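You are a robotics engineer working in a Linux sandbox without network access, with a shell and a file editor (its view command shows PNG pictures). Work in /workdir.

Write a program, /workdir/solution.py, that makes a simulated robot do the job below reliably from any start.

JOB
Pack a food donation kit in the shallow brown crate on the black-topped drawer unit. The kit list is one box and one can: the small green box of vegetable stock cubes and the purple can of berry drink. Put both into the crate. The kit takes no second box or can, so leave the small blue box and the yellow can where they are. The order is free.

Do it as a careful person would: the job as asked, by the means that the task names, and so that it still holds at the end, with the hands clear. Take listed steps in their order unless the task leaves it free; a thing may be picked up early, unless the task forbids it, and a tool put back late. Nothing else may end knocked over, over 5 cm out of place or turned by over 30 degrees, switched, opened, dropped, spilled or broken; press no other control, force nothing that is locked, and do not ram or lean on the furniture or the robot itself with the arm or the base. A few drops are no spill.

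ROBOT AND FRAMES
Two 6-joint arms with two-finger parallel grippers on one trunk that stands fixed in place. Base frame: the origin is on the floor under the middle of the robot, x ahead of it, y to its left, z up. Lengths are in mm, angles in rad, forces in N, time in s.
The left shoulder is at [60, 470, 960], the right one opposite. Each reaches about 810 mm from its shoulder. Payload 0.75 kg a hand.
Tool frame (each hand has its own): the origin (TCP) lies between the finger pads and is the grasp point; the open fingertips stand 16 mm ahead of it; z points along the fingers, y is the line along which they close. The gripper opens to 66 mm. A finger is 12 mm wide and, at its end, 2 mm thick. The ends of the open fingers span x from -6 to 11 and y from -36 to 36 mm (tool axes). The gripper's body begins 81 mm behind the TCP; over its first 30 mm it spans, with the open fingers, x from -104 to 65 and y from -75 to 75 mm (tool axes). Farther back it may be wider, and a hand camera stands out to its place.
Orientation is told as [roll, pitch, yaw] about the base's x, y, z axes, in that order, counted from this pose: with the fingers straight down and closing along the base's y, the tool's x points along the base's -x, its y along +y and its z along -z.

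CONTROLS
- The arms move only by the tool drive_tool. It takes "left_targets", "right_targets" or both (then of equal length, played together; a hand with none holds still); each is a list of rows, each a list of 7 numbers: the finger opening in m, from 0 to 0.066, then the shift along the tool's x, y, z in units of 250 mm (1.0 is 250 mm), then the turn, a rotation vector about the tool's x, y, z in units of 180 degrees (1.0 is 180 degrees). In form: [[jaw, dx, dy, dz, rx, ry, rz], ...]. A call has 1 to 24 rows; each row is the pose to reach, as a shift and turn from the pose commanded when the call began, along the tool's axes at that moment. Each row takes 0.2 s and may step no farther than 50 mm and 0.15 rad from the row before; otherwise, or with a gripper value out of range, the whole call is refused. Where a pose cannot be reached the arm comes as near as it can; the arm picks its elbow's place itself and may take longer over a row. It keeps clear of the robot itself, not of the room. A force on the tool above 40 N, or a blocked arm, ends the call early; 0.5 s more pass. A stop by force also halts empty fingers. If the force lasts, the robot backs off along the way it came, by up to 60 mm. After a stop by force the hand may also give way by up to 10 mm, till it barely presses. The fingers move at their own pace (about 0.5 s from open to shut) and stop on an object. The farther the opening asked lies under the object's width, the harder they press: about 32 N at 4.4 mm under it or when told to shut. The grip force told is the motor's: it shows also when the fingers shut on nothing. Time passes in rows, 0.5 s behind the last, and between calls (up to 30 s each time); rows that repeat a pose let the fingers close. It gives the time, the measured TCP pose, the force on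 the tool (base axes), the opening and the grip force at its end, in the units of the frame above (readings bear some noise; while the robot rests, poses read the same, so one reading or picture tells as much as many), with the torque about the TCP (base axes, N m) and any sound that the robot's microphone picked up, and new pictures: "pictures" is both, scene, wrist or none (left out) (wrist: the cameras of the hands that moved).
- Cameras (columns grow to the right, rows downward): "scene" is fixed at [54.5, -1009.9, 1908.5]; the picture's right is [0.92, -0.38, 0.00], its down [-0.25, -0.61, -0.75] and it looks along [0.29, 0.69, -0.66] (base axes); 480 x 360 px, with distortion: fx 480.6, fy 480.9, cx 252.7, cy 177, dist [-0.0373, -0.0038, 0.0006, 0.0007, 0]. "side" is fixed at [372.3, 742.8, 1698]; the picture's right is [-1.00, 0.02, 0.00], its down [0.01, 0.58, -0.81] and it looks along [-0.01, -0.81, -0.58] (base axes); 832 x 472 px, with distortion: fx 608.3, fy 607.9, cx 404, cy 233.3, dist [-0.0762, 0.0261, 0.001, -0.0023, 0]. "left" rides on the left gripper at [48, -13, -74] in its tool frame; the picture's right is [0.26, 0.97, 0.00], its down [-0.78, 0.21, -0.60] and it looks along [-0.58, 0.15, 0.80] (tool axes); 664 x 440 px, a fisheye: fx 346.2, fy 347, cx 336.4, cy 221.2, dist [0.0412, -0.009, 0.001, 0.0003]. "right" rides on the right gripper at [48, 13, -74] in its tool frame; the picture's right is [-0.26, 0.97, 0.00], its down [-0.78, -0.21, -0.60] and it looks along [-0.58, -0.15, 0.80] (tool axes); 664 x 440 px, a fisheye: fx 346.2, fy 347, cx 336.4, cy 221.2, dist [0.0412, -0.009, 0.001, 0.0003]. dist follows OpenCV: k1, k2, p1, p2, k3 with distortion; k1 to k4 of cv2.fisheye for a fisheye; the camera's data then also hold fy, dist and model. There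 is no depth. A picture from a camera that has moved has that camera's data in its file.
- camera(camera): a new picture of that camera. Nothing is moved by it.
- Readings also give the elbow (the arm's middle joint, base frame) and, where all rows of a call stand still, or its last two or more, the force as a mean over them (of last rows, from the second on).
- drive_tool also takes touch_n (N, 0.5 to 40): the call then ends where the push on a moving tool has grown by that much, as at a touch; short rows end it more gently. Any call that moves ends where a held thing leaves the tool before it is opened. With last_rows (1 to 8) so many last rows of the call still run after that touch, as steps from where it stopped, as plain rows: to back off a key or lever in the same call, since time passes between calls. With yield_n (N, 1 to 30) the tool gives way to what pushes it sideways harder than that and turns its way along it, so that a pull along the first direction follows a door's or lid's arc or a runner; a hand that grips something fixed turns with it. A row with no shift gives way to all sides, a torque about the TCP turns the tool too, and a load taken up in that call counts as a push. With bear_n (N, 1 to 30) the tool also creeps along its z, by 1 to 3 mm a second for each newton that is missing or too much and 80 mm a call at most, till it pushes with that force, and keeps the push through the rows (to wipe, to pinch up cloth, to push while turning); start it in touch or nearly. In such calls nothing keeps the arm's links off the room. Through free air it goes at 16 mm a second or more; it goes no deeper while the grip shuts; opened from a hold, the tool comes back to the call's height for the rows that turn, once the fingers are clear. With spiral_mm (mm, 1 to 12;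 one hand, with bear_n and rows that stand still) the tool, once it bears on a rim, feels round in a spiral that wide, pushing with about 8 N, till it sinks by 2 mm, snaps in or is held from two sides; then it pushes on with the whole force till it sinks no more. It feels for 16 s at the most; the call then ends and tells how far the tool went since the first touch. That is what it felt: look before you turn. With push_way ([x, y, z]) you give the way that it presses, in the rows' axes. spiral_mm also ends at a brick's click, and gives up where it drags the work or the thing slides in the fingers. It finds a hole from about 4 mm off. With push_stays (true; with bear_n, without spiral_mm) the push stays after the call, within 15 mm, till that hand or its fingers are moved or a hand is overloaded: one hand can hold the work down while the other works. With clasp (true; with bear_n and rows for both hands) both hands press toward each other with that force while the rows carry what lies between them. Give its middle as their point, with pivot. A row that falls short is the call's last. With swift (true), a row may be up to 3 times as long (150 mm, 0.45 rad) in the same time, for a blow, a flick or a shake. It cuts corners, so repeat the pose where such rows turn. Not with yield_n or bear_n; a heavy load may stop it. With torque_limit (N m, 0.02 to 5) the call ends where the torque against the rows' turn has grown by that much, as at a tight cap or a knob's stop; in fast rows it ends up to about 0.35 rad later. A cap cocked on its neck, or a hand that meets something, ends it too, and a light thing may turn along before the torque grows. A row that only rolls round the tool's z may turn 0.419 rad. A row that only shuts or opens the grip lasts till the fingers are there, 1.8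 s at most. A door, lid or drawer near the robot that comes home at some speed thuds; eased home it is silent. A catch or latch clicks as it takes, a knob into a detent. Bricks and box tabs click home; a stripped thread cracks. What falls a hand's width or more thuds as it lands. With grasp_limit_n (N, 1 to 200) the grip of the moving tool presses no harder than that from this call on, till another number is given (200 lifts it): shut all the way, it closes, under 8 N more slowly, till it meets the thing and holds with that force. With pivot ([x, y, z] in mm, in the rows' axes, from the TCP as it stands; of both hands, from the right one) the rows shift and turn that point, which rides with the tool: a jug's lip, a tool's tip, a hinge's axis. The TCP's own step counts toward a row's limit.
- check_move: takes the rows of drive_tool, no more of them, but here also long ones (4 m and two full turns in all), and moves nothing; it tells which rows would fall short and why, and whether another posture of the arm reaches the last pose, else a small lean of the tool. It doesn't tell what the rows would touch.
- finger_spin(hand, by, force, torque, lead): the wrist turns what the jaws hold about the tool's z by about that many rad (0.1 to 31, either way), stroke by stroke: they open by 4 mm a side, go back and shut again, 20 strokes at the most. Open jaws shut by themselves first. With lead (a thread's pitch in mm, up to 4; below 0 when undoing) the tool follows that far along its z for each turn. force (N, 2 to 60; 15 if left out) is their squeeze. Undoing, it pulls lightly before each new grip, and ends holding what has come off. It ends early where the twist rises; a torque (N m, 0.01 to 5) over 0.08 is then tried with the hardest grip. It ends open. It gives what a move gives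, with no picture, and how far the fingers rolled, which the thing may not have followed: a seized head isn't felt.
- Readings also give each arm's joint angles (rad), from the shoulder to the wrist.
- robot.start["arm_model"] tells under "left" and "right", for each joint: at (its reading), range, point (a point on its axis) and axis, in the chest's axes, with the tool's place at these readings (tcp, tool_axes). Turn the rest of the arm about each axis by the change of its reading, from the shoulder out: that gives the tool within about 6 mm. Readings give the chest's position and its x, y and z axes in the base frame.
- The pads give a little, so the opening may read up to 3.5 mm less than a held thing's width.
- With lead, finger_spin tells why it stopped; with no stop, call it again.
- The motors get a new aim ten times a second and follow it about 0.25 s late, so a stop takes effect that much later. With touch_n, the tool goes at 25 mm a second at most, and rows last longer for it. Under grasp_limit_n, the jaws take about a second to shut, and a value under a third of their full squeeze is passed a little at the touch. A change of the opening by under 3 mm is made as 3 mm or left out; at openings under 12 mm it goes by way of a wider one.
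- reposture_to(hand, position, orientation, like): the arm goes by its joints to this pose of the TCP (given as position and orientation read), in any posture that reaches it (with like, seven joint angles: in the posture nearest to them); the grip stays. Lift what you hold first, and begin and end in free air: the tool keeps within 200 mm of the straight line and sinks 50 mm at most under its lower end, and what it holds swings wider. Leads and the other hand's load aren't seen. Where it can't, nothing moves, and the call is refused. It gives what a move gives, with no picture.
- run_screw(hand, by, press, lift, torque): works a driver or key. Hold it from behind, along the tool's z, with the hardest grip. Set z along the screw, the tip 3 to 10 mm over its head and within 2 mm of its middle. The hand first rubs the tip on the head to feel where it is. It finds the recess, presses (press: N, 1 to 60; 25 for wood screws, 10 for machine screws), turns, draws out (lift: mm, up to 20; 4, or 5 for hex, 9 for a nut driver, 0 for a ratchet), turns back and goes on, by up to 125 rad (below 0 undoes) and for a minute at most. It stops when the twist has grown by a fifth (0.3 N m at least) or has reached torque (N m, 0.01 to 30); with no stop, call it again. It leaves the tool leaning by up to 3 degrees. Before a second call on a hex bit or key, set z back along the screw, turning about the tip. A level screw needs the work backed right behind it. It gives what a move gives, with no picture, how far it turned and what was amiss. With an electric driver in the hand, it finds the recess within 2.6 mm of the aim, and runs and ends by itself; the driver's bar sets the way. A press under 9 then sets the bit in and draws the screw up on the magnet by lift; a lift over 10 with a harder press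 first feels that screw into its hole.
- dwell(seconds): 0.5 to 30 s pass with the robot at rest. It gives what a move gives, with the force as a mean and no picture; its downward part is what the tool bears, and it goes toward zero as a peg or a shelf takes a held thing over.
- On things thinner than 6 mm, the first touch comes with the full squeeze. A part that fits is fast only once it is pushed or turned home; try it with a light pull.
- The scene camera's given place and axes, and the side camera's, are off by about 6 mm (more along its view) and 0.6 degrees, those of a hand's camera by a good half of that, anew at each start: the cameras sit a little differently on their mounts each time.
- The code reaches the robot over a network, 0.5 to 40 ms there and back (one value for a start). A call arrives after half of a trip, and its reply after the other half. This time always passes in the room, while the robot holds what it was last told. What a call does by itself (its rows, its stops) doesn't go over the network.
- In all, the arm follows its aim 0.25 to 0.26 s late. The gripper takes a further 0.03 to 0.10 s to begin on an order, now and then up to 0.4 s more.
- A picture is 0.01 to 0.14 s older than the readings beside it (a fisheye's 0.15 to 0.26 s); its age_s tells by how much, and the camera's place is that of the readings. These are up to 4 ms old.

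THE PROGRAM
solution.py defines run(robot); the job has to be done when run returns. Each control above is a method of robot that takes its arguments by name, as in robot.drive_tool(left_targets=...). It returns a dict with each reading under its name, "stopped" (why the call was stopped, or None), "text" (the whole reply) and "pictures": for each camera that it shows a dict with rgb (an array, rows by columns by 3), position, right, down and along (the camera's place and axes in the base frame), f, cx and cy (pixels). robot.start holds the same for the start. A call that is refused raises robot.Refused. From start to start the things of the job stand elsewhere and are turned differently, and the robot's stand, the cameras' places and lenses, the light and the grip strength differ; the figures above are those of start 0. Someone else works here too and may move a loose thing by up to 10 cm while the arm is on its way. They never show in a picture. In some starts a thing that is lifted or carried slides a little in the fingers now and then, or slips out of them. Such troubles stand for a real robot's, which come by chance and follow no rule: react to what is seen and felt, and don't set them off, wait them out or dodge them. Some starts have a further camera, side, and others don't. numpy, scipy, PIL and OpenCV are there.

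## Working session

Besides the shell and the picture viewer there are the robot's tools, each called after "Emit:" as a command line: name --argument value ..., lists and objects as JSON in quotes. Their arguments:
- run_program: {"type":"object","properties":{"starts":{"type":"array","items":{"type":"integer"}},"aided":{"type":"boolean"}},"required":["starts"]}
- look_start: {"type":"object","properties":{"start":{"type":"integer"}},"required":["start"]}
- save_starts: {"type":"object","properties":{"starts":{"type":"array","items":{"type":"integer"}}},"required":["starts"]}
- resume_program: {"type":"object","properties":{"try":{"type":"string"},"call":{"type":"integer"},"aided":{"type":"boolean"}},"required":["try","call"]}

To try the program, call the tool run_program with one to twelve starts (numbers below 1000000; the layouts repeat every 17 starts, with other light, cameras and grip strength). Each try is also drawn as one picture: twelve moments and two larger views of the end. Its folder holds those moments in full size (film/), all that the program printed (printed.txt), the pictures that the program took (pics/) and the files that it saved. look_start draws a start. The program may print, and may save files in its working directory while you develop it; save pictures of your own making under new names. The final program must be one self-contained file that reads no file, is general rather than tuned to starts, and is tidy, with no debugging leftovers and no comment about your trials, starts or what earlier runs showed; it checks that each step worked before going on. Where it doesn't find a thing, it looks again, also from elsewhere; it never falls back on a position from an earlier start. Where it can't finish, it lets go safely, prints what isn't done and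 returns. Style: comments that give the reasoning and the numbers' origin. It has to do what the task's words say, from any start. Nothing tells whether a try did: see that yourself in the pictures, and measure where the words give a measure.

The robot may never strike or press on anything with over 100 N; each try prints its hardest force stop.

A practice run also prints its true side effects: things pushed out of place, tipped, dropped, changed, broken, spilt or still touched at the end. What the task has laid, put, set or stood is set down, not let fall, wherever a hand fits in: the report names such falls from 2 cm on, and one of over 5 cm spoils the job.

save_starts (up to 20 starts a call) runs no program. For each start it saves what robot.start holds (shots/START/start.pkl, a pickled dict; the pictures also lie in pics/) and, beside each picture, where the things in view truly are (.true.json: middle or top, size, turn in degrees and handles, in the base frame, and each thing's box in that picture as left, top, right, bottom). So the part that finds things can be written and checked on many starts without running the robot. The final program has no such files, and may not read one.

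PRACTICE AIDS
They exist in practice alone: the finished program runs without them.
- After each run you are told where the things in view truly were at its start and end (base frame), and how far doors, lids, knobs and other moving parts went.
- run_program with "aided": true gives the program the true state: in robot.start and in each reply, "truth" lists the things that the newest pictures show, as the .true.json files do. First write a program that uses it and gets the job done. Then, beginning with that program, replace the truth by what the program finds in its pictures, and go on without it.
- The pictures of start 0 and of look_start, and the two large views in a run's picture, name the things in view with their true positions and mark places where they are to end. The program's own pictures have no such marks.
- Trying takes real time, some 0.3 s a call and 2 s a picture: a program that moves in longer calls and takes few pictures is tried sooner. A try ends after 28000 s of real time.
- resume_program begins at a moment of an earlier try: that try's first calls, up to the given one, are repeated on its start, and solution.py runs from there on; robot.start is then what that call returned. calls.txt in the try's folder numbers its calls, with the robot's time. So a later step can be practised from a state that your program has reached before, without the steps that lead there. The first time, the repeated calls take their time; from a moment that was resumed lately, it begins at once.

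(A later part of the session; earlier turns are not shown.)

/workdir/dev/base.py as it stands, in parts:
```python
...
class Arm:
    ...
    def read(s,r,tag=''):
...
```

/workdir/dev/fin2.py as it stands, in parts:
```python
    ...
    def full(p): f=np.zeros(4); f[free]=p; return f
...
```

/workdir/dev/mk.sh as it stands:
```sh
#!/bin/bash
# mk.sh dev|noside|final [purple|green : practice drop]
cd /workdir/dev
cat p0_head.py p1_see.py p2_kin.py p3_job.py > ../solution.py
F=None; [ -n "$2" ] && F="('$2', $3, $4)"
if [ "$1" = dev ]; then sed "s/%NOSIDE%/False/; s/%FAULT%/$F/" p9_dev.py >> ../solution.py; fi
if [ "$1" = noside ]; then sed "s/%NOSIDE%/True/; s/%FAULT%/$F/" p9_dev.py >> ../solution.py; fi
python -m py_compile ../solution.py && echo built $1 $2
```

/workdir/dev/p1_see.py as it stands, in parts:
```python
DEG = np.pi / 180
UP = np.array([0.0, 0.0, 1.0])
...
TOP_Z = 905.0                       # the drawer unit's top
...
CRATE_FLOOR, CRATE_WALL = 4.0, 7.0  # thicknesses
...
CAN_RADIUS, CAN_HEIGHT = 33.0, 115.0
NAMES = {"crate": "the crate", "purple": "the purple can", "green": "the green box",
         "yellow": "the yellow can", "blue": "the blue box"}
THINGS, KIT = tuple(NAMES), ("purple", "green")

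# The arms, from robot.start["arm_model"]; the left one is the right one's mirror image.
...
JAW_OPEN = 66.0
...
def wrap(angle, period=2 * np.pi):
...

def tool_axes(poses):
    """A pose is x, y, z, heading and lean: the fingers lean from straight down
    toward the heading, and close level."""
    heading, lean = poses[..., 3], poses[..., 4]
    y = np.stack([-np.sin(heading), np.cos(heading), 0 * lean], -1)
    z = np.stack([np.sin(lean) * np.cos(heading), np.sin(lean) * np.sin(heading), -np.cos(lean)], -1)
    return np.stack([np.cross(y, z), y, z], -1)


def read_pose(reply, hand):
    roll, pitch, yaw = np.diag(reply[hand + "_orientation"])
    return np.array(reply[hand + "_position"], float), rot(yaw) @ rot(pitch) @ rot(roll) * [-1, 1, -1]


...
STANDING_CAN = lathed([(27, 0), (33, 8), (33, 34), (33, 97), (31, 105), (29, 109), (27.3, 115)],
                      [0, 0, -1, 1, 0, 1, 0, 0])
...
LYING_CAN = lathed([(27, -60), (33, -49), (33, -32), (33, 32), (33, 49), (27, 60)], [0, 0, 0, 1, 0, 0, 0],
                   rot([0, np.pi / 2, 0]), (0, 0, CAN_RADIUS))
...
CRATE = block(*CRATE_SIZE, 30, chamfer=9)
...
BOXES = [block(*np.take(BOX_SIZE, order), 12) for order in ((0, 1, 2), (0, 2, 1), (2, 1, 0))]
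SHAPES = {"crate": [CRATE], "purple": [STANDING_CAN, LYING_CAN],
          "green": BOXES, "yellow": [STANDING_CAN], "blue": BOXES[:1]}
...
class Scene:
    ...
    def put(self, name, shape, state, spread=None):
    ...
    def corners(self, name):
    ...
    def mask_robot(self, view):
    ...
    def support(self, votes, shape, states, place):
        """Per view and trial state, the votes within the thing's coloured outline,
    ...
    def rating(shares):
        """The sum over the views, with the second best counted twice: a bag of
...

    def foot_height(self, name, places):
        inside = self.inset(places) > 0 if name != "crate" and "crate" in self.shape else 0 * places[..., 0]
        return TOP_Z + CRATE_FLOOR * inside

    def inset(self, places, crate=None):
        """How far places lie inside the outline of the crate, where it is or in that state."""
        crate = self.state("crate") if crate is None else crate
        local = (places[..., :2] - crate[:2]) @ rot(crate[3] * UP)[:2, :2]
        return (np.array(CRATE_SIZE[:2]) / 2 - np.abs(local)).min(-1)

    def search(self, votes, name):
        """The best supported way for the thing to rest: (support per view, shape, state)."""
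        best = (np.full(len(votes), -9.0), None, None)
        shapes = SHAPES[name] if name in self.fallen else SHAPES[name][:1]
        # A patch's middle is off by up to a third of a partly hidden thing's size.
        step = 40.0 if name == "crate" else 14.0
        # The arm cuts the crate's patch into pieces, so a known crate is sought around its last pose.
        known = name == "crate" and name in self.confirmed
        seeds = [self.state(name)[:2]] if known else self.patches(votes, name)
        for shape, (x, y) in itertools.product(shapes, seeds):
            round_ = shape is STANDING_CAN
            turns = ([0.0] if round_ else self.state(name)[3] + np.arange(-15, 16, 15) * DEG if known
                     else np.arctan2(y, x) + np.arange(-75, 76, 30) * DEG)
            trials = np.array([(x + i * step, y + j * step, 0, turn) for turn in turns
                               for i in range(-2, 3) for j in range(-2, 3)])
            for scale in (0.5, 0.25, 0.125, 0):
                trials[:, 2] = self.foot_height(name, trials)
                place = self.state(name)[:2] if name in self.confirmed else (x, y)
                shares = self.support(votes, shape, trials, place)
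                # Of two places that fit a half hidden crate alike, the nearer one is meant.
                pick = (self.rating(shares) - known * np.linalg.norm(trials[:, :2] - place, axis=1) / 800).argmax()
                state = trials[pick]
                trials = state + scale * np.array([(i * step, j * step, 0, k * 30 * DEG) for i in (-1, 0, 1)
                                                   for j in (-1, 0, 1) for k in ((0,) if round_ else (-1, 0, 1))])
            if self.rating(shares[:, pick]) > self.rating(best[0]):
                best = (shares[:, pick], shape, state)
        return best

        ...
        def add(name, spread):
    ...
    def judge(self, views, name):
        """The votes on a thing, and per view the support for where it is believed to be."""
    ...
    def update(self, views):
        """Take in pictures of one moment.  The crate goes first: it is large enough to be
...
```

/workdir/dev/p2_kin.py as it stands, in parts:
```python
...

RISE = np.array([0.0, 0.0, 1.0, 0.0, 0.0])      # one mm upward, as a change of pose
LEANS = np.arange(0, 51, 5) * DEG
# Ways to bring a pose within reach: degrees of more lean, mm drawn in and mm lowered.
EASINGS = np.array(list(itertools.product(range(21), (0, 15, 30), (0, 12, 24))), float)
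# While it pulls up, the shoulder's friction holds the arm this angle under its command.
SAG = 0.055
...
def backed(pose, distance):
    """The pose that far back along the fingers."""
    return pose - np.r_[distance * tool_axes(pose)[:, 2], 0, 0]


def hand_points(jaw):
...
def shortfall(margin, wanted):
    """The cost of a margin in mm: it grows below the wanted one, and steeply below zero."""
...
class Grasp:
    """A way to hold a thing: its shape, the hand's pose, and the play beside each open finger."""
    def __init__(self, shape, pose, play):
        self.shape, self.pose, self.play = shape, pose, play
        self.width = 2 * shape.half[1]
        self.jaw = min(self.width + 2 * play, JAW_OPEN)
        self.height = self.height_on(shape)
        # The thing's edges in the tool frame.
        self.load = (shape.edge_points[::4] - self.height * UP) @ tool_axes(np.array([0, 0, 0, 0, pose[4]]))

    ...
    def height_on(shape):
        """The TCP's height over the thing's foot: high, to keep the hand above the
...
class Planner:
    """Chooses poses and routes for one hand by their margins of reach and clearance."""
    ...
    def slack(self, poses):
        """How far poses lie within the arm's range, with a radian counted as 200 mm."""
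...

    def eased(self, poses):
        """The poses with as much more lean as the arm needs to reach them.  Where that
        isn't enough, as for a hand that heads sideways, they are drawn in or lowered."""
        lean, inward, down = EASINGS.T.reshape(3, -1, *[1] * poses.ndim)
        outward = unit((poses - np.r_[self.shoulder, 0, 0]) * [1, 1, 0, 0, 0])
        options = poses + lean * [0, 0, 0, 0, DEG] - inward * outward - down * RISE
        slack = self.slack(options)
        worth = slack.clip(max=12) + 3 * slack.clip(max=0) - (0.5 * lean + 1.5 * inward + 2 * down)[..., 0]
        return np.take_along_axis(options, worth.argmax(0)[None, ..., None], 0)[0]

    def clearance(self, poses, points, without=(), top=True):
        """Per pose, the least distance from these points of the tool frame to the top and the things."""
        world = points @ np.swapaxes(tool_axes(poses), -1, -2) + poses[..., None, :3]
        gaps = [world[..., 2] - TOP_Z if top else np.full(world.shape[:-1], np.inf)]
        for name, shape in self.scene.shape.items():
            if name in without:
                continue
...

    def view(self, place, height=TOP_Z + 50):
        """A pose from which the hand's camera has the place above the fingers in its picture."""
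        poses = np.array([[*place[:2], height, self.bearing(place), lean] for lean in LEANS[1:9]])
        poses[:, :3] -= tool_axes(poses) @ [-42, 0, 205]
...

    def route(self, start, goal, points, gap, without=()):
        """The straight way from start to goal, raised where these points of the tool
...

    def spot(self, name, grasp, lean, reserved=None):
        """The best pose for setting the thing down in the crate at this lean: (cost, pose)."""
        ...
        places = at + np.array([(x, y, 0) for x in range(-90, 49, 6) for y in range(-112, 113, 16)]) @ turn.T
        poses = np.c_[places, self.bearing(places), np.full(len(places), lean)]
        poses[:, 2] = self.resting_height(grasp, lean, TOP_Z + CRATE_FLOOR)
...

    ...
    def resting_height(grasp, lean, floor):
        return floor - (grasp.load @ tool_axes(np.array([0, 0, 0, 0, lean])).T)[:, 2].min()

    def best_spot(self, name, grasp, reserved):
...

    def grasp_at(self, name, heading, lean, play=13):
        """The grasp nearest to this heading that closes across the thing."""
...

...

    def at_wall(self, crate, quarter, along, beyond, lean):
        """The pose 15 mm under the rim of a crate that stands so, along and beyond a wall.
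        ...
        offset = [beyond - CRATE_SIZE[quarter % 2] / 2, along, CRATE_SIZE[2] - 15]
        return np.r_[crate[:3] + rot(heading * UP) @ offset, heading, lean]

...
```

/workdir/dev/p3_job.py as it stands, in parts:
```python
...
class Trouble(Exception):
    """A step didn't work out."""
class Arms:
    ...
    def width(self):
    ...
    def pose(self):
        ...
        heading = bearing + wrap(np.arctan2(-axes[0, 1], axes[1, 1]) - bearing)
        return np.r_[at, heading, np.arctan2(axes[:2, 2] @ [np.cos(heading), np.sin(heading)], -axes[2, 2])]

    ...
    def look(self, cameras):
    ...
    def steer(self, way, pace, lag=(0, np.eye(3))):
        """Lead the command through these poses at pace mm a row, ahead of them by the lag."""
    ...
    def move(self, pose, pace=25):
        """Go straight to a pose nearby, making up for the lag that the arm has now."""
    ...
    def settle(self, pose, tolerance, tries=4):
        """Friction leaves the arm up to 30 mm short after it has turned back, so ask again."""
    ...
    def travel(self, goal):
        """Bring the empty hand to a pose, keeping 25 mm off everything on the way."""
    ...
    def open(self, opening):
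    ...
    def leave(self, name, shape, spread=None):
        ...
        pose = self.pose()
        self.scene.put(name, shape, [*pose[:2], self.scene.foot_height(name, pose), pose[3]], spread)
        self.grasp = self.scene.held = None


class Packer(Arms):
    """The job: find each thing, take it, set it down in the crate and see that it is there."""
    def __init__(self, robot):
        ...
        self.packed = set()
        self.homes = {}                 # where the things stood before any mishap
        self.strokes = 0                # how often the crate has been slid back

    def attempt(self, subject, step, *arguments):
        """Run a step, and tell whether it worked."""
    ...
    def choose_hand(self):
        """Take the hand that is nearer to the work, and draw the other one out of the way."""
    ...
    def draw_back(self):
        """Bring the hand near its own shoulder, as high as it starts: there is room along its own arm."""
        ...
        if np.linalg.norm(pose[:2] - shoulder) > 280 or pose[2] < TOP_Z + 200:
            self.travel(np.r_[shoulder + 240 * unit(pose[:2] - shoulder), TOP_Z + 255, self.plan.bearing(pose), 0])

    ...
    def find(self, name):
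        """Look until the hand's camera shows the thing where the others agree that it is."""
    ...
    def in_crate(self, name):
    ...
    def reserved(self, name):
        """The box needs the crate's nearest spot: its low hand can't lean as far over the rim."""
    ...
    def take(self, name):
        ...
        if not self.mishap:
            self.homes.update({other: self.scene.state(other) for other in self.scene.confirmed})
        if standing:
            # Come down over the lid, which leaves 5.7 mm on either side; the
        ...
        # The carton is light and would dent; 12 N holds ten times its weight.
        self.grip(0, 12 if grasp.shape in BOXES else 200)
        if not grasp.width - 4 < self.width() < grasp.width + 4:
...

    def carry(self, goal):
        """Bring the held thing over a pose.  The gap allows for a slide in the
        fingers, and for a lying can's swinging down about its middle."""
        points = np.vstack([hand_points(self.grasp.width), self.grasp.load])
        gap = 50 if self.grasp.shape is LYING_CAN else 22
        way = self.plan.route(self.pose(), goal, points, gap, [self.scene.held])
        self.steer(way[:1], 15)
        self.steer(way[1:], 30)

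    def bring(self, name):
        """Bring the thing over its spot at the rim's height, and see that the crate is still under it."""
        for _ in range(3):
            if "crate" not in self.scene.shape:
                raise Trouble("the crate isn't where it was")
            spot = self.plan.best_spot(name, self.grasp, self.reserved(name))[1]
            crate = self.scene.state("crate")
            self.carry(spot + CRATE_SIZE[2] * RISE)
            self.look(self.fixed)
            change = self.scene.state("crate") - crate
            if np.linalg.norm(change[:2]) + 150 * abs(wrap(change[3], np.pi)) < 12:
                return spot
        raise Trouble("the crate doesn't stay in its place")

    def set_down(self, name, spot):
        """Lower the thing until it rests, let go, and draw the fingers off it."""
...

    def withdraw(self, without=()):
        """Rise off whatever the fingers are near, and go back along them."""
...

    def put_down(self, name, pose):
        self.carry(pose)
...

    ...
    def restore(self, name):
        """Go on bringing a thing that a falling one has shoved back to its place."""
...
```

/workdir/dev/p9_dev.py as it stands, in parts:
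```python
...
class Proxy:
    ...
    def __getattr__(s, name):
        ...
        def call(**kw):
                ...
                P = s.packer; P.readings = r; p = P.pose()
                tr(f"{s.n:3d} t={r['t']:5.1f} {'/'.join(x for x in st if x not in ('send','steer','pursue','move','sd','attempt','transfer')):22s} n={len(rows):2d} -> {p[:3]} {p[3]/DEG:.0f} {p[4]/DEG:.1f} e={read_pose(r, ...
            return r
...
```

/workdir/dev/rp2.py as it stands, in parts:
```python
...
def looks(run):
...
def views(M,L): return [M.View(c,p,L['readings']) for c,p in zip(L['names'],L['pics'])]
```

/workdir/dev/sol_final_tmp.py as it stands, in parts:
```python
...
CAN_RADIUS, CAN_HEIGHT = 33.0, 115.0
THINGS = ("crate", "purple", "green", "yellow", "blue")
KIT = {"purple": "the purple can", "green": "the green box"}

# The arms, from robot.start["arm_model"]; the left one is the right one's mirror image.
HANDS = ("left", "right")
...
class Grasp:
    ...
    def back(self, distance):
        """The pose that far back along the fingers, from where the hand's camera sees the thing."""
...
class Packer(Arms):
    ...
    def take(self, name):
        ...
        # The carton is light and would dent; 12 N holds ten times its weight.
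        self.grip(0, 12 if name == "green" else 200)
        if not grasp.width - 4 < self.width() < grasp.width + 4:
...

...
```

```bash
cd /workdir/dev && cp p1_see.py p1_see.v6 && cp p2_kin.py p2_kin.v4 && cp p3_job.py p3_job.v4 && python - <<'E'
def sub(f,a,b,n=1):
    s=open(f).read(); assert s.count(a)==n,(f,a,s.count(a)); open(f,'w').write(s.replace(a,b))
def between(f,a,b,new):
    s=open(f).read(); i=s.index(a); j=s.index(b,i) if b else len(s); open(f,'w').write(s[:i]+new+s[j:])

f='p1_see.py'
between(f,'def tool_axes','def read_pose','''def tool_axes(poses):
    """A pose is x, y, z, heading, lean and bank.  The fingers close across the heading.  They
    lean from straight down toward it, and the bank rolls them about it, tips to the left."""
    heading, lean, bank = poses[..., 3, None], poses[..., 4, None], poses[..., 5, None]
    ahead = np.cos(heading) * [1, 0, 0] + np.sin(heading) * [0, 1, 0]
    y = np.cos(bank) * np.cross(UP, ahead) + np.sin(bank) * UP
    z = np.sin(lean) * ahead + np.cos(lean) * np.cross(y, ahead)
    return np.stack([np.cross(y, z), y, z], -1)


''')
between(f,'    def foot_height','    def inset','''    def foot_height(self, name, places):
        """Things rest on the top or on the crate's floor; one that has fallen may also rest on a box."""
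        inside = self.inset(places) > 0 if name != "crate" and "crate" in self.shape else 0 * places[..., 0]
        heights = TOP_Z + CRATE_FLOOR * inside
        for other, shape in self.shape.items():
            if name in self.fallen and other != name and shape in BOXES:
                box = self.state(other)
                over = np.linalg.norm(places[..., :2] - box[:2], axis=-1) < 22
                heights = np.where(over, box[2] + 2 * shape.half[2], heights)
        return heights

''')
sub(f,'''NAMES = {"crate": "the crate", "purple": "the purple can", "green": "the green box",
         "yellow": "the yellow can", "blue": "the blue box"}
THINGS, KIT = tuple(NAMES), ("purple", "green")
''','''THINGS = ("crate", "purple", "green", "yellow", "blue")
# The can goes first: it is tall, and would stand in the way of the hand at the low box.
KIT = {"purple": "the purple can", "green": "the green box"}
''')

f='p2_kin.py'
sub(f,'''RISE = np.array([0.0, 0.0, 1.0, 0.0, 0.0])      # one mm upward, as a change of pose''','''RISE, LEAN, BANK = np.eye(6)[[2, 4, 5]]         # unit changes of a pose''')
between(f,'# Ways to bring a pose','# While it pulls up','')
sub(f,'np.r_[distance * tool_axes(pose)[:, 2], 0, 0]','np.r_[distance * tool_axes(pose)[:, 2], 0, 0, 0]')
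sub(f,'''        # The thing's edges in the tool frame.
        self.load = (shape.edge_points[::4] - self.height * UP) @ tool_axes(np.array([0, 0, 0, 0, pose[4]]))''','''        # The thing's edges in the tool frame, once the pads have squared it.
        self.load = (shape.edge_points[::4] - self.height * UP) @ tool_axes(pose[4] * LEAN)''')
sub(f,'tool_axes(np.array([0, 0, 0, 0, lean])).T','tool_axes(lean * LEAN).T')
between(f,'    def eased','    def clearance','''    def eased(self, poses):
        """The poses, tilted outward as far as the arm needs to reach them, by 20 degrees at most."""
        aside = (self.bearing(poses) - poses[..., 3])[..., None]
        options = poses + np.multiply.outer(np.arange(21) * DEG, np.cos(aside) * LEAN + np.sin(aside) * BANK)
        best = np.minimum(self.slack(options), 12).argmax(0)
        return np.take_along_axis(options, best[None, ..., None], 0)[0]

''')
sub(f,'self.bearing(place), lean] for lean','self.bearing(place), lean, 0] for lean')
between(f,'    def route','    def spot','''    def route(self, start, goal, points, gap, without=(), stay_up=False):
        """The straight way from start to goal, raised where these points of the tool
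        frame need it to keep the gap.  It begins over start and ends over goal."""
        count = 2 + int(max(np.linalg.norm((goal - start)[:2]) / 20, abs(goal - start)[3] / 0.15))
        line, rises = np.linspace(start, goal, count), np.arange(0, 221, 10)
        sag = SAG * np.linalg.norm(line[:, :2] - self.shoulder[:2], axis=1, keepdims=True) * RISE
        gaps = [self.clearance(self.eased(line + rise * RISE) - sag, points, without) for rise in rises]
        needed = rises[np.minimum(gaps, gap).argmax(0)]
        if stay_up:
            needed = np.maximum.accumulate(needed)
        # Be up one step early and stay up one step longer, on ramps of 30 mm a step.
        apart = np.abs(np.subtract.outer(np.arange(count), np.arange(count)))
        return self.eased(line + (needed - 30 * (apart - 1).clip(0)).max(1, keepdims=True) * RISE)

''')
sub(f,'poses = np.c_[places, self.bearing(places), np.full(len(places), lean)]','poses = np.c_[places, self.bearing(places), np.tile([lean, 0], (len(places), 1))]')
between(f,'    def grasp_at','    def at_wall','''    def grasp_at(self, name, heading, lean, bank=0.0, play=13):
        """The grasp nearest to this heading that closes across the thing."""
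        shape, state = self.scene.shape[name], self.scene.state(name)
        if shape is not STANDING_CAN:
            heading += wrap(state[3] - heading, np.pi)
        return Grasp(shape, np.r_[state[:2], state[2] + Grasp.height_on(shape), heading, lean, bank], play)

    def best_grasp(self, name, reserved):
        """The grasp with the best margins, both here and in the crate."""
        shape, bearing = self.scene.shape[name], self.bearing(self.scene.state(name))
        # A standing can is best seen from a leaning hand, and can be taken from any side.
        # A thing that lies across the arm may need a bank, as far as the lower fingertip
        # stays off the top.  The aim is good to 3 mm, so 7 mm of play will do in a tight place.
        if shape is STANDING_CAN:
            leans, liked, options = LEANS[3:], 35 * DEG, ((0, -20, 20, -45, 45), [0], [0])
        elif shape is LYING_CAN:
            leans, liked, options = LEANS[:-2], 15 * DEG, ((-90, 90), (0, -12, 12, -24, 24), [0])
        else:
            leans, liked, options = LEANS[:-2], 15 * DEG, ((-90, 90), (0, -12, 12), (13, 7))
        best = (np.inf, None)
        for lean in leans:
            grasps = [self.grasp_at(name, bearing + turn * DEG, lean, bank * DEG, play)
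                      for turn, bank, play in itertools.product(*options)]
            there = self.best_spot(name, grasps[0], reserved)[0]
            for grasp in grasps:
                way = np.array([backed(grasp.pose, d) for d in (0, 20, 40, 60, 80)] + [grasp.pose + 30 * RISE])
                gap = self.clearance(way, hand_points(grasp.jaw), [name], top=False).min()
                turn, _, bank = grasp.pose[3:] - [bearing, 0, 0]
                cost = (there + shortfall(gap, 22) + shortfall(self.slack(way).min(), 10)
                        + 100 * (lean - liked) ** 2 + 8 * turn ** 2 + 1500 * bank ** 2 - 5 * grasp.play)
                if cost < best[0]:
                    best = (cost, grasp)
        return best

''')
sub(f,'@ offset, heading, lean]','@ offset, heading, lean, 0]')

f='p3_job.py'
sub(f,'''        return np.r_[at, heading, np.arctan2(axes[:2, 2] @ [np.cos(heading), np.sin(heading)], -axes[2, 2])]''',
'''        return np.r_[at, heading, np.arcsin([axes[:2, 2] @ [np.cos(heading), np.sin(heading)], axes[2, 1]])]''')
sub(f,'TOP_Z + 255, self.plan.bearing(pose), 0])','TOP_Z + 255, self.plan.bearing(pose), 0, 0])')
sub(f,'''        self.homes = {}                 # where the things stood before any mishap
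        self.strokes = 0                # how often the crate has been slid back
''','''        self.home = None                # where the crate stood before any mishap
        self.strokes = 0                # how often it has been slid back
''')
sub(f,'''            self.homes.update({other: self.scene.state(other) for other in self.scene.confirmed})
''','''            self.home = self.scene.state("crate")
''')
sub(f,'12 if grasp.shape in BOXES else 200','12 if name == "green" else 200')
between(f,'    def carry','    def set_down','''    def carry(self, goal):
        """Bring the held thing over a pose, rising only as it has to, so that a fall is short.
        The gap allows for a slide in the fingers, and for a lying can's swinging about its middle."""
        points = np.vstack([hand_points(self.grasp.width), self.grasp.load])
        gap = 50 if self.grasp.shape is LYING_CAN else 22
        way = self.plan.route(self.pose(), goal, points, gap, [self.scene.held], stay_up=True)
        self.steer(way[:1], 15)
        self.steer(way[1:], 30)

    def bring(self, name):
        """Bring the thing over its spot, and see that the crate is still under it."""
        for _ in range(3):
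            if "crate" not in self.scene.shape:
                raise Trouble("the crate isn't where it was")
            spot = self.plan.best_spot(name, self.grasp, self.reserved(name))[1]
            crate = self.scene.state("crate")
            self.carry(spot)
            self.look(self.fixed)
            change = self.scene.state("crate") - crate
            if np.linalg.norm(change[:2]) + 150 * abs(wrap(change[3], np.pi)) < 12:
                return spot
        raise Trouble("the crate doesn't stay in its place")

''')
between(f,'    def put_down',None,'''    def put_back(self, name):
        self.carry(self.grasp.pose)
        self.set_down(name, self.grasp.pose)

    def back_off(self, name):
        if not self.grasp:
            if not self.jaw:            # shut on nothing, or on the wrong part
                self.open(min(self.width() + 20, JAW_OPEN))
            self.withdraw([name])
            self.open(JAW_OPEN)

    def crate_astray(self):
        """Whether a mishap has left the crate off its place by over half of what counts as moved."""
        if not self.mishap or self.home is None or "crate" not in self.scene.shape:
            return False
        change = self.scene.state("crate") - self.home
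        return np.linalg.norm(change[:2]) > 28 or abs(wrap(change[3], np.pi)) > 17 * DEG

    def slide_crate(self):
        """A can that falls on the rim shoves the light crate aside; slide it back."""
        self.strokes += 1
        stroke = self.plan.stroke(self.home)
        if stroke is None:
            raise Trouble("the hand can't get at the crate to slide it back")
        start, end = stroke
        self.open(JAW_OPEN)
        self.travel(start)
        self.move(start, 10)
        self.settle(start, [8, 10, 5])
        for pose in np.linspace(start, end, 5)[1:]:     # in parts, as the arm's lag changes on the way
            self.move(pose, 8)
        self.move(backed(end, 30), 10)
        self.scene.put("crate", CRATE, self.home)
        self.look(self.fixed)
        self.withdraw()

    def transfer(self, name):
        """Go on with the thing from wherever it is now."""
        if not self.grasp:
            if "crate" not in self.scene.confirmed:
                self.find("crate")
            self.find(name)
            inside = self.in_crate(name)
            # The crate goes back at once, unless the fallen thing lies in its way.
            if self.crate_astray() and self.strokes < 5 and (
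                    inside or self.scene.inset(self.scene.corners(name), self.home).max() < -15):
                self.slide_crate()
                return
            if inside:
                self.packed.add(name)
                return
            self.take(name)
        self.set_down(name, self.bring(name))

    def pack(self, name):
        """Try until the thing is seen in the crate; failing that, leave it where it was taken."""
        for _ in range(12):
            if not self.attempt(KIT[name], self.transfer, name):
                self.attempt(KIT[name], self.back_off, name)
            if name in self.packed:
                return
        for _ in range(3):
            if self.grasp:
                self.attempt(KIT[name], self.put_back, name)
        self.grasp = self.scene.held = None     # if still held, it rests on whatever stopped it
        self.attempt(KIT[name], self.back_off, name)

    def review(self):
        """Take the hand clear, and see that all is still in the crate."""
        self.draw_back()
        self.look(self.fixed)
        self.packed = {name for name in self.packed if self.in_crate(name)}


def run(robot):
    packer = Packer(robot)
    for _ in range(2):
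        packer.choose_hand()
        for name in KIT:
            if name not in packer.packed:
                packer.pack(name)
        packer.attempt("the arm", packer.review)
        if len(packer.packed) == len(KIT):
            break
    for name in KIT:
        print(f"Done: {KIT[name]} is in the crate." if name in packer.packed
              else f"Not done: {KIT[name]} isn't in the crate.")
    if packer.crate_astray():
        print("Not done: the crate has been shoved and isn't back in its place.")
''')
sub('p9_dev.py',"'pursue',","'pack',")
sub('p9_dev.py',"{p[4]/DEG:.1f} e=","{p[4]/DEG:.0f} {p[5]/DEG:.0f} e=")
E
./mk.sh noside purple -120 10
python ev.py 016_start11 27 70
python - <<'E'
import t1 as M,rp2,numpy as np,time
D=M.DEG
p=np.array([1,2,3,.7,.4,.3]); A=M.tool_axes(p); print(np.linalg.det(A), A.T@A, M.tool_axes(np.zeros(6)), M.tool_axes(np.array([0,0,0,0,0,.3]))[:,2])
for run,n,h in (('016_start7',34,'left'),('013_start5',24,'right'),('016_start24',30,'left')):
    L=min(rp2.looks(run),key=lambda L:abs(L['n']-n)); S=rp2.restore(M,L['after']); P=M.Planner(S,h)
    t=time.time(); c,g=P.best_grasp('purple',None); print(run,round(c),g.pose[:3],g.pose[3:]/D,round(time.time()-t,2), P.slack(g.pose), P.clearance(g.pose,M.hand_points(66),['purple']))
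E
```

```text
built noside purple
27 c:645,-25,47(0.5/0.7) p:473,-137,138!1(0.7/0.2) g:476,-128,118(0.1/0.3)
32 c:646,-26,47(0.1/0.7) p:472,-136,137!1(1.1/0.2) g:476,-128,116(0.4/0.3)
39 c:645,-26,47(0.6/0.7) p:472,-136,139!1(0.7/0.2) g:476,-128,116(0.0/0.3)
44 c:646,-26,46(0.1/0.7) p:472,-136,141!1(1.5/0.2) g:476,-128,116(0.2/0.3)
51 c:646,-27,46(0.7/0.7) p:472,-136,140!1(0.8/0.2) g:476,-128,116(-0.0/0.3)
56 c:646,-26,46(0.1/0.7) p:468,-142,174(1.5/0.3) g:476,-128,116(0.7/0.3)
63 c:646,-26,47(0.6/0.7) p:468,-143,176(0.9/0.3) g:476,-129,116(0.1/0.3)
68 c:645,-26,47(0.1/0.7) p:467,-143,177(1.4/0.3) g:475,-128,116(0.7/0.3)
1.0 [[ 1.  0.  0.]
 [ 0.  1. -0.]
 [ 0. -0.  1.]] [[-1.  0.  0.]
 [ 0.  1.  0.]
 [ 0.  0. -1.]] [ 0.   0.3 -1. ]
016_start7 296 [554.8 127.9 939.3] [ 31.8   0.  -24. ] 0.84 29.805573181377667 5.034819940079728
013_start5 1178 [ 548.5 -147.8  940. ] [ 83.4  40.  -12. ] 0.73 84.97839351542427 -1.2859401547144245
016_start24 80 [525.9 170.1 940.8] [ 52.3  10.  -12. ] 0.67 51.825765609706195 11.052433911414141
```

```bash
cd /workdir/dev && python show.py 016_start11:27:27:h 016_start11:27:27:sc 016_start11:27:63:h 016_start11:27:63:sc 2>&1 | tail -4; python - <<'E'
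import t1 as M,rp2,numpy as np
L=[L for L in rp2.looks('016_start11') if L['n']==27][0]; S=rp2.restore(M,L['after']); V=rp2.views(M,L)
for v in V: S.mask_robot(v)
votes,_=S.judge(V,'purple')
for sh in M.SHAPES['purple']:
    T=np.array([(x,y,956,t) for x in range(455,495,3) for y in range(-150,-110,3) for t in (np.arange(0,3.1,.3) if sh is M.LYING_CAN else [0])],float)
    s=S.support(votes,sh,T,T[0,:2]); k=S.rating(s).argmax(); print(T[k],s[:,k].round(2)*100)
E
```

```text
c:645,-25,47(0.5/0.7) p:473,-137,138!1(0.7/0.2) g:476,-128,118(0.1/0.3)
c:645,-25,47(0.5/0.7) p:473,-137,138!1(0.7/0.2) g:476,-128,118(0.1/0.3)
c:646,-26,47(0.6/0.7) p:468,-143,176(0.9/0.3) g:476,-129,116(0.1/0.3)
c:646,-26,47(0.6/0.7) p:468,-143,176(0.9/0.3) g:476,-129,116(0.1/0.3)
[ 470. -144.  956.    0.] [74. 27.]
[ 464.  -144.   956.     2.4] [88. 27.]
```

View /workdir/dev/t.png

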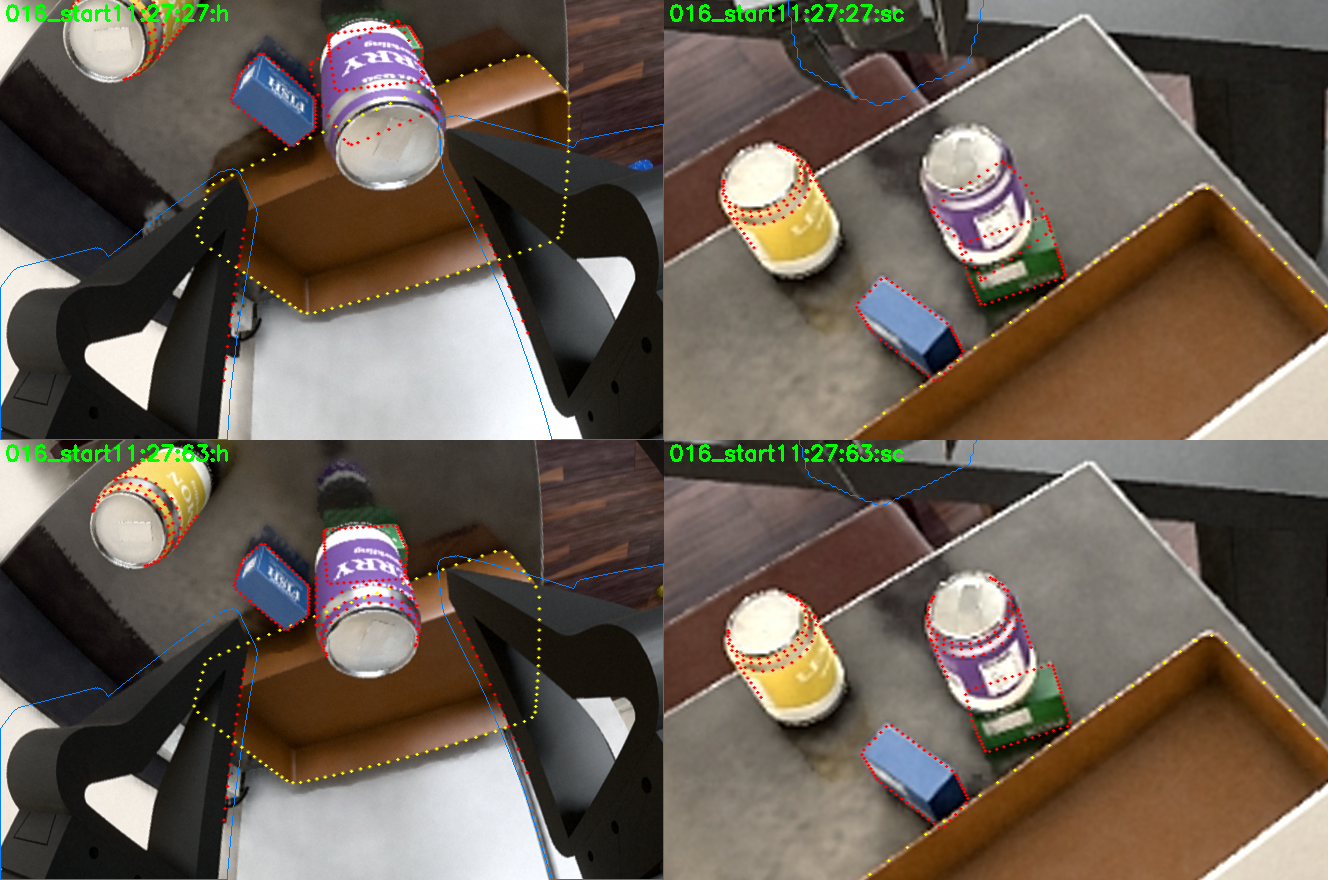

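```bash
cd /workdir/dev && python - <<'E'
def sub(f,a,b,n=1):
    s=open(f).read(); assert s.count(a)==n,(f,a,s.count(a)); open(f,'w').write(s.replace(a,b))
f='p1_see.py'
sub(f,'''    def foot_height(self, name, places):
        """Things rest on the top or on the crate's floor; one that has fallen may also rest on a box."""''','''    def foot_height(self, name, shape, places):
        """Things rest on the top or on the crate's floor.  One that has
        fallen may also rest on a box, unless it would roll off."""''')
sub(f,'''        for other, shape in self.shape.items():
            if name in self.fallen and other != name and shape in BOXES:
                box = self.state(other)
                over = np.linalg.norm(places[..., :2] - box[:2], axis=-1) < 22
                heights = np.where(over, box[2] + 2 * shape.half[2], heights)
''','''        for other, box in self.shape.items():
            if name in self.fallen and shape is not LYING_CAN and other != name and box in BOXES:
                at = self.state(other)
                over = np.linalg.norm(places[..., :2] - at[:2], axis=-1) < 22
                heights = np.where(over, at[2] + 2 * box.half[2], heights)
''')
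sub(f,'self.foot_height(name, trials)','self.foot_height(name, shape, trials)')
sub('p3_job.py','self.scene.foot_height(name, pose)','self.scene.foot_height(name, shape, pose)')
E
./mk.sh noside purple -120 10
python ev.py 016_start11 27 45
```

```text
built noside purple
27 c:646,-25,47(0.6/0.7) p:468,-143,173(0.8/0.3) g:476,-129,117(0.1/0.3)
32 c:645,-25,47(0.1/0.7) p:467,-143,174(1.5/0.3) g:476,-128,116(0.5/0.3)
39 c:645,-26,47(0.6/0.7) p:467,-143,175(0.8/0.3) g:476,-129,116(0.0/0.3)
44 c:645,-25,47(0.1/0.7) p:467,-143,175(1.4/0.3) g:475,-128,116(0.3/0.3)
```

Emit:
run_program --starts '[7,11,5,14,15,18]'

```text
start 7: the program ran to its end; ended at 179 s after 152 calls; force stops 0; side effects: none; picture: runs/017_start7/film.png
truly, at the start (base frame, mm): stock cube box middle [388.0, 183.0, 930.0], turned -30.0 degrees; onion tray middle [446.0, 406.0, 940.0], turned -94.0 degrees; drink can middle [398.0, 44.0, 962.0], turned 117.0 degrees; stock cube box middle [621.0, 139.0, 930.0], turned 57.0 degrees; drink can middle [494.0, 45.0, 962.0], turned 101.0 degrees; sticky note middle [445.0, 586.0, 1385.0], turned 0.0 degrees
truly, at the end (base frame, mm): stock cube box middle [548.0, 441.0, 934.0], turned -3.0 degrees; onion tray middle [449.0, 426.0, 940.0], turned -94.0 degrees; drink can middle [349.0, 450.0, 942.0], turned 89.0 degrees; stock cube box middle [646.0, 125.0, 930.0], turned 68.0 degrees; drink can middle [494.0, 45.0, 962.0], turned 101.0 degrees; sticky note middle [445.0, 586.0, 1385.0], turned 0.0 degrees; fridge door middle [327.0, 835.0, 1065.0], turned to 0.0 degrees (shut 0.0, open 100.0)
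truly, parts that move: top kitchen drawer slides from 0 (shut) to 400 (open) mm: 0 at the start, 0 to 0 on the way, 0 at the end; second kitchen drawer slides from 0 (shut) to 400 (open) mm: 0 at the start, 0 to 0 on the way, 0 at the end; fridge door turns from 0 (shut) to 100 (open) degrees: 0 at the start, 0 to 0 on the way, 0 at the end; third kitchen drawer slides from 0 (shut) to 400 (open) mm: 0 at the start, 0 to 0 on the way, 0 at the end
the purple can: it has been moved
the purple can: it slipped out of the fingers
the purple can: it slipped out of the fingers
the purple can: it slipped out of the fingers
Done: the purple can is in the crate.
Done: the green box is in the crate.

start 11: the program ran to its end; ended at 117 s after 106 calls; force stops 0; side effects: none; picture: runs/017_start11/film.png
truly, at the start (base frame, mm): stock cube box middle [477.0, -126.0, 930.0], turned -63.0 degrees; onion tray middle [646.0, -23.0, 940.0], turned -133.0 degrees; drink can middle [354.0, -194.0, 962.0], turned -79.0 degrees; stock cube box middle [544.0, -192.0, 930.0], turned -118.0 degrees; drink can middle [473.0, -306.0, 962.0], turned -168.0 degrees
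truly, at the end (base frame, mm): stock cube box middle [533.0, 17.0, 934.0], turned -134.0 degrees; onion tray middle [646.0, -23.0, 940.0], turned -133.0 degrees; drink can middle [627.0, -89.0, 966.0], turned -101.0 degrees; stock cube box middle [544.0, -192.0, 930.0], turned -118.0 degrees; drink can middle [473.0, -306.0, 962.0], turned -168.0 degrees
truly, parts that move: top kitchen drawer slides from 0 (shut) to 400 (open) mm: 0 at the start, 0 to 0 on the way, 0 at the end; second kitchen drawer slides from 0 (shut) to 400 (open) mm: 0 at the start, 0 to 0 on the way, 0 at the end; third kitchen drawer slides from 0 (shut) to 400 (open) mm: 0 at the start, 0 to 0 on the way, 0 at the end
the purple can: it slipped out of the fingers
Done: the purple can is in the crate.
Done: the green box is in the crate.

start 5: the program ran to its end; ended at 195 s after 169 calls; force stops 0; side effects: none; picture: runs/017_start5/film.png
truly, at the start (base frame, mm): stock cube box middle [301.0, -79.0, 930.0], turned 159.0 degrees; onion tray middle [574.0, 25.0, 940.0], turned -135.0 degrees; drink can middle [349.0, -221.0, 962.0], turned -58.0 degrees; stock cube box middle [591.0, -320.0, 930.0], turned 143.0 degrees; drink can middle [517.0, -395.0, 962.0], turned 95.0 degrees
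truly, at the end (base frame, mm): stock cube box middle [512.0, 47.0, 934.0], turned -130.0 degrees; onion tray middle [590.0, 43.0, 940.0], turned -131.0 degrees; drink can middle [618.0, -53.0, 966.0], turned -57.0 degrees; stock cube box middle [591.0, -320.0, 930.0], turned 143.0 degrees; drink can middle [517.0, -395.0, 962.0], turned 95.0 degrees
truly, parts that move: top kitchen drawer slides from 0 (shut) to 400 (open) mm: 0 at the start, 0 to 0 on the way, 0 at the end; second kitchen drawer slides from 0 (shut) to 400 (open) mm: 0 at the start, 0 to 0 on the way, 0 at the end
the purple can: it slipped out of the fingers
the purple can: it slipped out of the fingers
the purple can: it slipped out of the fingers
the purple can: it slipped out of the fingers
Done: the purple can is in the crate.
Done: the green box is in the crate.

start 14: the program ran to its end; ended at 132 s after 124 calls; force stops 0; side effects: none; picture: runs/017_start14/film.png
truly, at the start (base frame, mm): stock cube box middle [294.0, -134.0, 930.0], turned 68.0 degrees; onion tray middle [596.0, -30.0, 940.0], turned 44.0 degrees; drink can middle [354.0, -202.0, 962.0], turned 33.0 degrees; stock cube box middle [571.0, -398.0, 930.0], turned 1.0 degrees; drink can middle [437.0, -373.0, 962.0], turned 40.0 degrees
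truly, at the end (base frame, mm): stock cube box middle [522.0, -34.0, 934.0], turned 43.0 degrees; onion tray middle [596.0, -30.0, 940.0], turned 44.0 degrees; drink can middle [624.0, -133.0, 966.0], turned 42.0 degrees; stock cube box middle [571.0, -398.0, 930.0], turned 1.0 degrees; drink can middle [437.0, -373.0, 962.0], turned 40.0 degrees
truly, parts that move: top kitchen drawer slides from 0 (shut) to 400 (open) mm: 0 at the start, 0 to 0 on the way, 0 at the end; second kitchen drawer slides from 0 (shut) to 400 (open) mm: 0 at the start, 0 to 0 on the way, 0 at the end; third kitchen drawer slides from 0 (shut) to 400 (open) mm: 0 at the start, 0 to 0 on the way, 0 at the end
the purple can: it has been moved
the purple can: it slipped out of the fingers
Done: the purple can is in the crate.
Done: the green box is in the crate.

start 15: the program ran to its end; ended at 127 s after 114 calls; force stops 0; side effects: stock cubes was pushed out of place; picture: runs/017_start15/film.png
truly, at the start (base frame, mm): stock cube box middle [460.0, -123.0, 930.0], turned -1.0 degrees; onion tray middle [660.0, -54.0, 940.0], turned 44.0 degrees; drink can middle [406.0, -283.0, 962.0], turned -150.0 degrees; stock cube box middle [621.0, -272.0, 930.0], turned 166.0 degrees; drink can middle [615.0, -454.0, 962.0], turned -123.0 degrees
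truly, at the end (base frame, mm): stock cube box middle [550.0, -11.0, 934.0], turned 43.0 degrees; onion tray middle [665.0, -50.0, 940.0], turned 45.0 degrees; drink can middle [663.0, -95.0, 942.0], turned -57.0 degrees; stock cube box middle [719.0, -311.0, 930.0], turned 146.0 degrees; drink can middle [615.0, -454.0, 962.0], turned -123.0 degrees
truly, parts that move: top kitchen drawer slides from 0 (shut) to 400 (open) mm: 0 at the start, 0 to 0 on the way, 0 at the end; second kitchen drawer slides from 0 (shut) to 400 (open) mm: 0 at the start, 0 to 0 on the way, 0 at the end; third kitchen drawer slides from 0 (shut) to 400 (open) mm: 0 at the start, 0 to 0 on the way, 0 at the end
the purple can: it has been moved
the purple can: it slipped out of the fingers
Done: the purple can is in the crate.
Done: the green box is in the crate.

start 18: the program ran to its end; ended at 160 s after 133 calls; force stops 0; side effects: none; picture: runs/017_start18/film.png
truly, at the start (base frame, mm): stock cube box middle [326.0, -168.0, 930.0], turned 100.0 degrees; onion tray middle [532.0, -98.0, 940.0], turned -138.0 degrees; drink can middle [223.0, -229.0, 962.0], turned 7.0 degrees; stock cube box middle [397.0, -310.0, 930.0], turned -82.0 degrees; drink can middle [462.0, -418.0, 962.0], turned -66.0 degrees
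truly, at the end (base frame, mm): stock cube box middle [565.0, -149.0, 934.0], turned 32.0 degrees; onion tray middle [546.0, -85.0, 940.0], turned -140.0 degrees; drink can middle [470.0, -51.0, 942.0], turned -43.0 degrees; stock cube box middle [397.0, -310.0, 930.0], turned -82.0 degrees; drink can middle [462.0, -418.0, 962.0], turned -66.0 degrees
truly, parts that move: top kitchen drawer slides from 0 (shut) to 400 (open) mm: 0 at the start, 0 to 0 on the way, 0 at the end; second kitchen drawer slides from 0 (shut) to 400 (open) mm: 0 at the start, 0 to 0 on the way, 0 at the end; third kitchen drawer slides from 0 (shut) to 400 (open) mm: 0 at the start, 0 to 0 on the way, 0 at the end
the purple can: it has been moved
the purple can: it slipped out of the fingers
the purple can: the fingers don't get down beside it
Done: the purple can is in the crate.
Done: the green box is in the crate.
```

```bash
cd /workdir/dev && grep -n "LOOK\|FAULT\|GRASP" ../runs/017_start15/trace.txt | sed -E 's/ \[[^]]*\] \[[^]]*\] \[[^]]*\]$//; s/ +/ /g' | cut -c1-170 | sed -n 8,16p; for r in 5 7; do echo; grep -B2 "left the tool\|the held\|the he\|w=0.0" ../runs/017_start$r/trace.txt | sed -E 's/ +/ /g' | cut -c1-150 | head -24; done
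```

```text
19: LOOK c:664,-60,44(0.4/1.2) p:486,-323,-1(1.1/0.4) g:462,-130,1(0.9/0.6) y:615,-460,-10(1.0/0.6) b:623,-278,-14(0.0/0.7)
22: LOOK c:665,-61,44(0.2/1.2) p:487,-325,-1(1.2/0.2) g:462,-130,2(0.8/1.1) y:615,-460,-10(1.0/0.6) b:623,-279,-14(0.0/0.7)
28: FAULT at row 5 inset -99 [-165. -145. -135. -126. -106. -86. -66. -46. -27. -7. 13. 33. 53. 73.]
33: LOOK c:669,-58,45(0.8/0.5) p:628,-276,-8!1(0.8/0.9) g:462,-130,1(0.6/0.5) y:616,-461,-8(0.7/0.6) b:722,-319,-32(0.6/0.8)
34: GRASP purple 739 [ 627.7 -275.9 939.6] [-7.8 40. 0. ] 66.0
37: LOOK c:671,-58,45(0.4/0.7) p:629,-277,-8!1(0.5/0.8) g:463,-130,0(0.0/0.7) y:617,-461,-8(0.9/0.6) b:723,-321,-34(0.4/0.8)
39: LOOK c:670,-58,45(0.2/0.8) p:627,-277,-7!1(0.3/0.7) g:463,-130,1(0.0/0.0) y:617,-461,-7(0.6/0.6) b:722,-321,-35(0.2/0.8)
44: LOOK c:669,-59,45(0.0/0.8) p:668,-108,31!1(0.0/0.4) g:463,-130,1(0.0/0.2) y:617,-461,-7(0.0/0.7) b:722,-321,-35(0.0/0.8)
57: LOOK c:669,-61,45(0.7/0.7) p:673,-98,32!1(0.5/0.0) g:463,-132,0(0.0/0.6) y:616,-463,-7(0.0/0.7) b:721,-323,-35(0.6/0.8)

 18 t= 20.4 bring/carry n= 4 -> [ 347.1 -225.9 1012.8] 41 43 -0 e=[ -1.7 0.2 -18.3] F=[ 0.4 3. -15.9] w=64.8 g=23.5 
 FAULT at row 11 inset -35 [-185. -167. -149. -130. -112. -94. -85. -75. -66. -57. -39. -20. -2. 16. 35. 53. 71. 90.]
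 19 t= 25.4 bring/carry n=20 -> [ 538.7 -131.6 1115.1] 36 45 0 e=[-1.7 1.3 0. ] F=[-10.5 -6.3 -5.1] w=0.0 g=17.4 ['heard: thud']
--
 38 t= 44.7 take/settle n= 1 -> [ 509.4 -147.7 981.2] 36 50 -0 e=[1.4 0.3 5.8] F=[4.4 3.7 6.5] w=65.9 g=0.0 
 39 t= 46.0 take/grip n= 3 -> [ 509.1 -147.3 980.4] 35 50 0 e=[1.2 0.7 5. ] F=[0.2 0.1 4.9] w=64.8 g=23.3 
 40 t= 48.8 bring/carry n= 8 -> [ 510.4 -146.5 1058.4] 35 48 0 e=[ 1.3 0.8 -32.2] F=[1.6 1.6 2.9] w=0.0 g=18.5 STOP stopped in row 8 (right hand): the
--
 61 t= 71.2 take/settle n= 1 -> [ 507.7 -152.3 982.5] 35 50 0 e=[ 1. 0.7 10.6] F=[3.6 0. 7.6] w=65.9 g=0.0 
 62 t= 72.5 take/grip n= 3 -> [ 507.7 -152.5 982. ] 35 50 0 e=[ 1. 0.5 10.1] F=[ 4.1 -0.2 8.5] w=64.8 g=23.3 
 63 t= 75.6 bring/carry n= 9 -> [ 509. -150.8 1074.9] 35 48 0 e=[ 1.3 1.7 -17.3] F=[-0.4 1.4 1.4] w=0.0 g=16.8 STOP stopped in row 9 (right hand): the
--
 84 t= 97.2 take/settle n= 1 -> [ 511.4 -150.9 983.8] 35 45 -0 e=[ 3.1 1.3 11.5] F=[3. 1.8 7.4] w=65.6 g=0.0 
 85 t= 98.5 take/grip n= 3 -> [ 511.2 -151.3 983.1] 35 45 -0 e=[ 2.9 0.9 10.8] F=[ 5.2 2.6 10.2] w=64.8 g=23.0 
 86 t=101.8 bring/carry n= 9 -> [ 513.4 -149.8 1075.4] 36 43 -0 e=[ 2.2 1.5 -17.9] F=[-0.5 0.2 0.8] w=0.0 g=18.1 STOP stopped in row 9 (right hand): t

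 30 t= 30.1 bring/carry n= 7 -> [ 390.9 104.4 1056.3] -48 32 -0 e=[ 2.1 -3.4 -24.7] F=[ 1.1 -2.9 -11.5] w=65.4 g=23.4 
 FAULT at row 4 inset -113 [-165. -145. -126. -106. -86. -67. -47. -27. -8. 12. 32. 52. 71. 91. 111. 119. 99.]
 31 t= 33.6 bring/carry n=13 -> [ 384.6 225.7 1087. ] -33 34 0 e=[ 2.9 -0.8 -6.1] F=[ 8.4 -6.7 3.2] w=0.0 g=18.2 
--
 47 t= 50.8 take n= 9 -> [554.2 134.3 942.3] 26 10 -12 e=[-0.2 -0.6 4.1] F=[ 0.5 -1.5 5.4] w=65.9 g=0.1 
 48 t= 51.9 take/grip n= 3 -> [554.4 134. 941.7] 26 10 -12 e=[ 0.1 -0.9 3.4] F=[-21.7 15.4 -0.1] w=65.2 g=24.1 
 49 t= 55.0 bring/carry n=14 -> [ 559.7 132.7 1048.2] 27 15 -21 e=[ 5.6 -1.7 -94. ] F=[14. -9.5 8.3] w=0.0 g=18.2 STOP stopped in row 10 (left hand): 
--
 67 t= 77.9 take n= 9 -> [565.2 131. 939.5] 40 5 -24 e=[-1.3 1.8 10.7] F=[-15.3 10.1 -0.1] w=65.9 g=0.1 
 68 t= 79.3 take/grip n= 3 -> [565.6 130.7 939.2] 40 5 -24 e=[-0.9 1.5 10.4] F=[-10.9 7.4 4.3] w=65.0 g=23.8 
 69 t= 81.8 bring/carry n=15 -> [ 566.7 129.4 1001.7] 41 6 -30 e=[ 1.7 -1.8 -138. ] F=[ 1.8 -2.1 2.1] w=0.0 g=18.5 STOP stopped in row 7 (left hand): 
```

```bash
cd /workdir/dev && cat > ../solution.py <<'E'
import numpy as np
from scipy.spatial.transform import Rotation as R
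def run(robot):
    r=robot.start
    for i in range(14):
        A=R.from_euler('xyz',r['right_orientation']).as_matrix()@np.diag([-1,1,-1.])
        d=A.T@[0,0,10]/250
        r=robot.drive_tool(right_targets=[[0.0,*map(float,d),0,0,0]],**({'pictures':'wrist'} if i%3==0 else {}))
        print(r['t'],r['right_position'][2],r['right_grip_width'],r['right_gripper_force'],r['right_wrist_force'][2],(r['stopped'] or '')[:60])
        if r['stopped']: break
E
```

```text
(no output)
```

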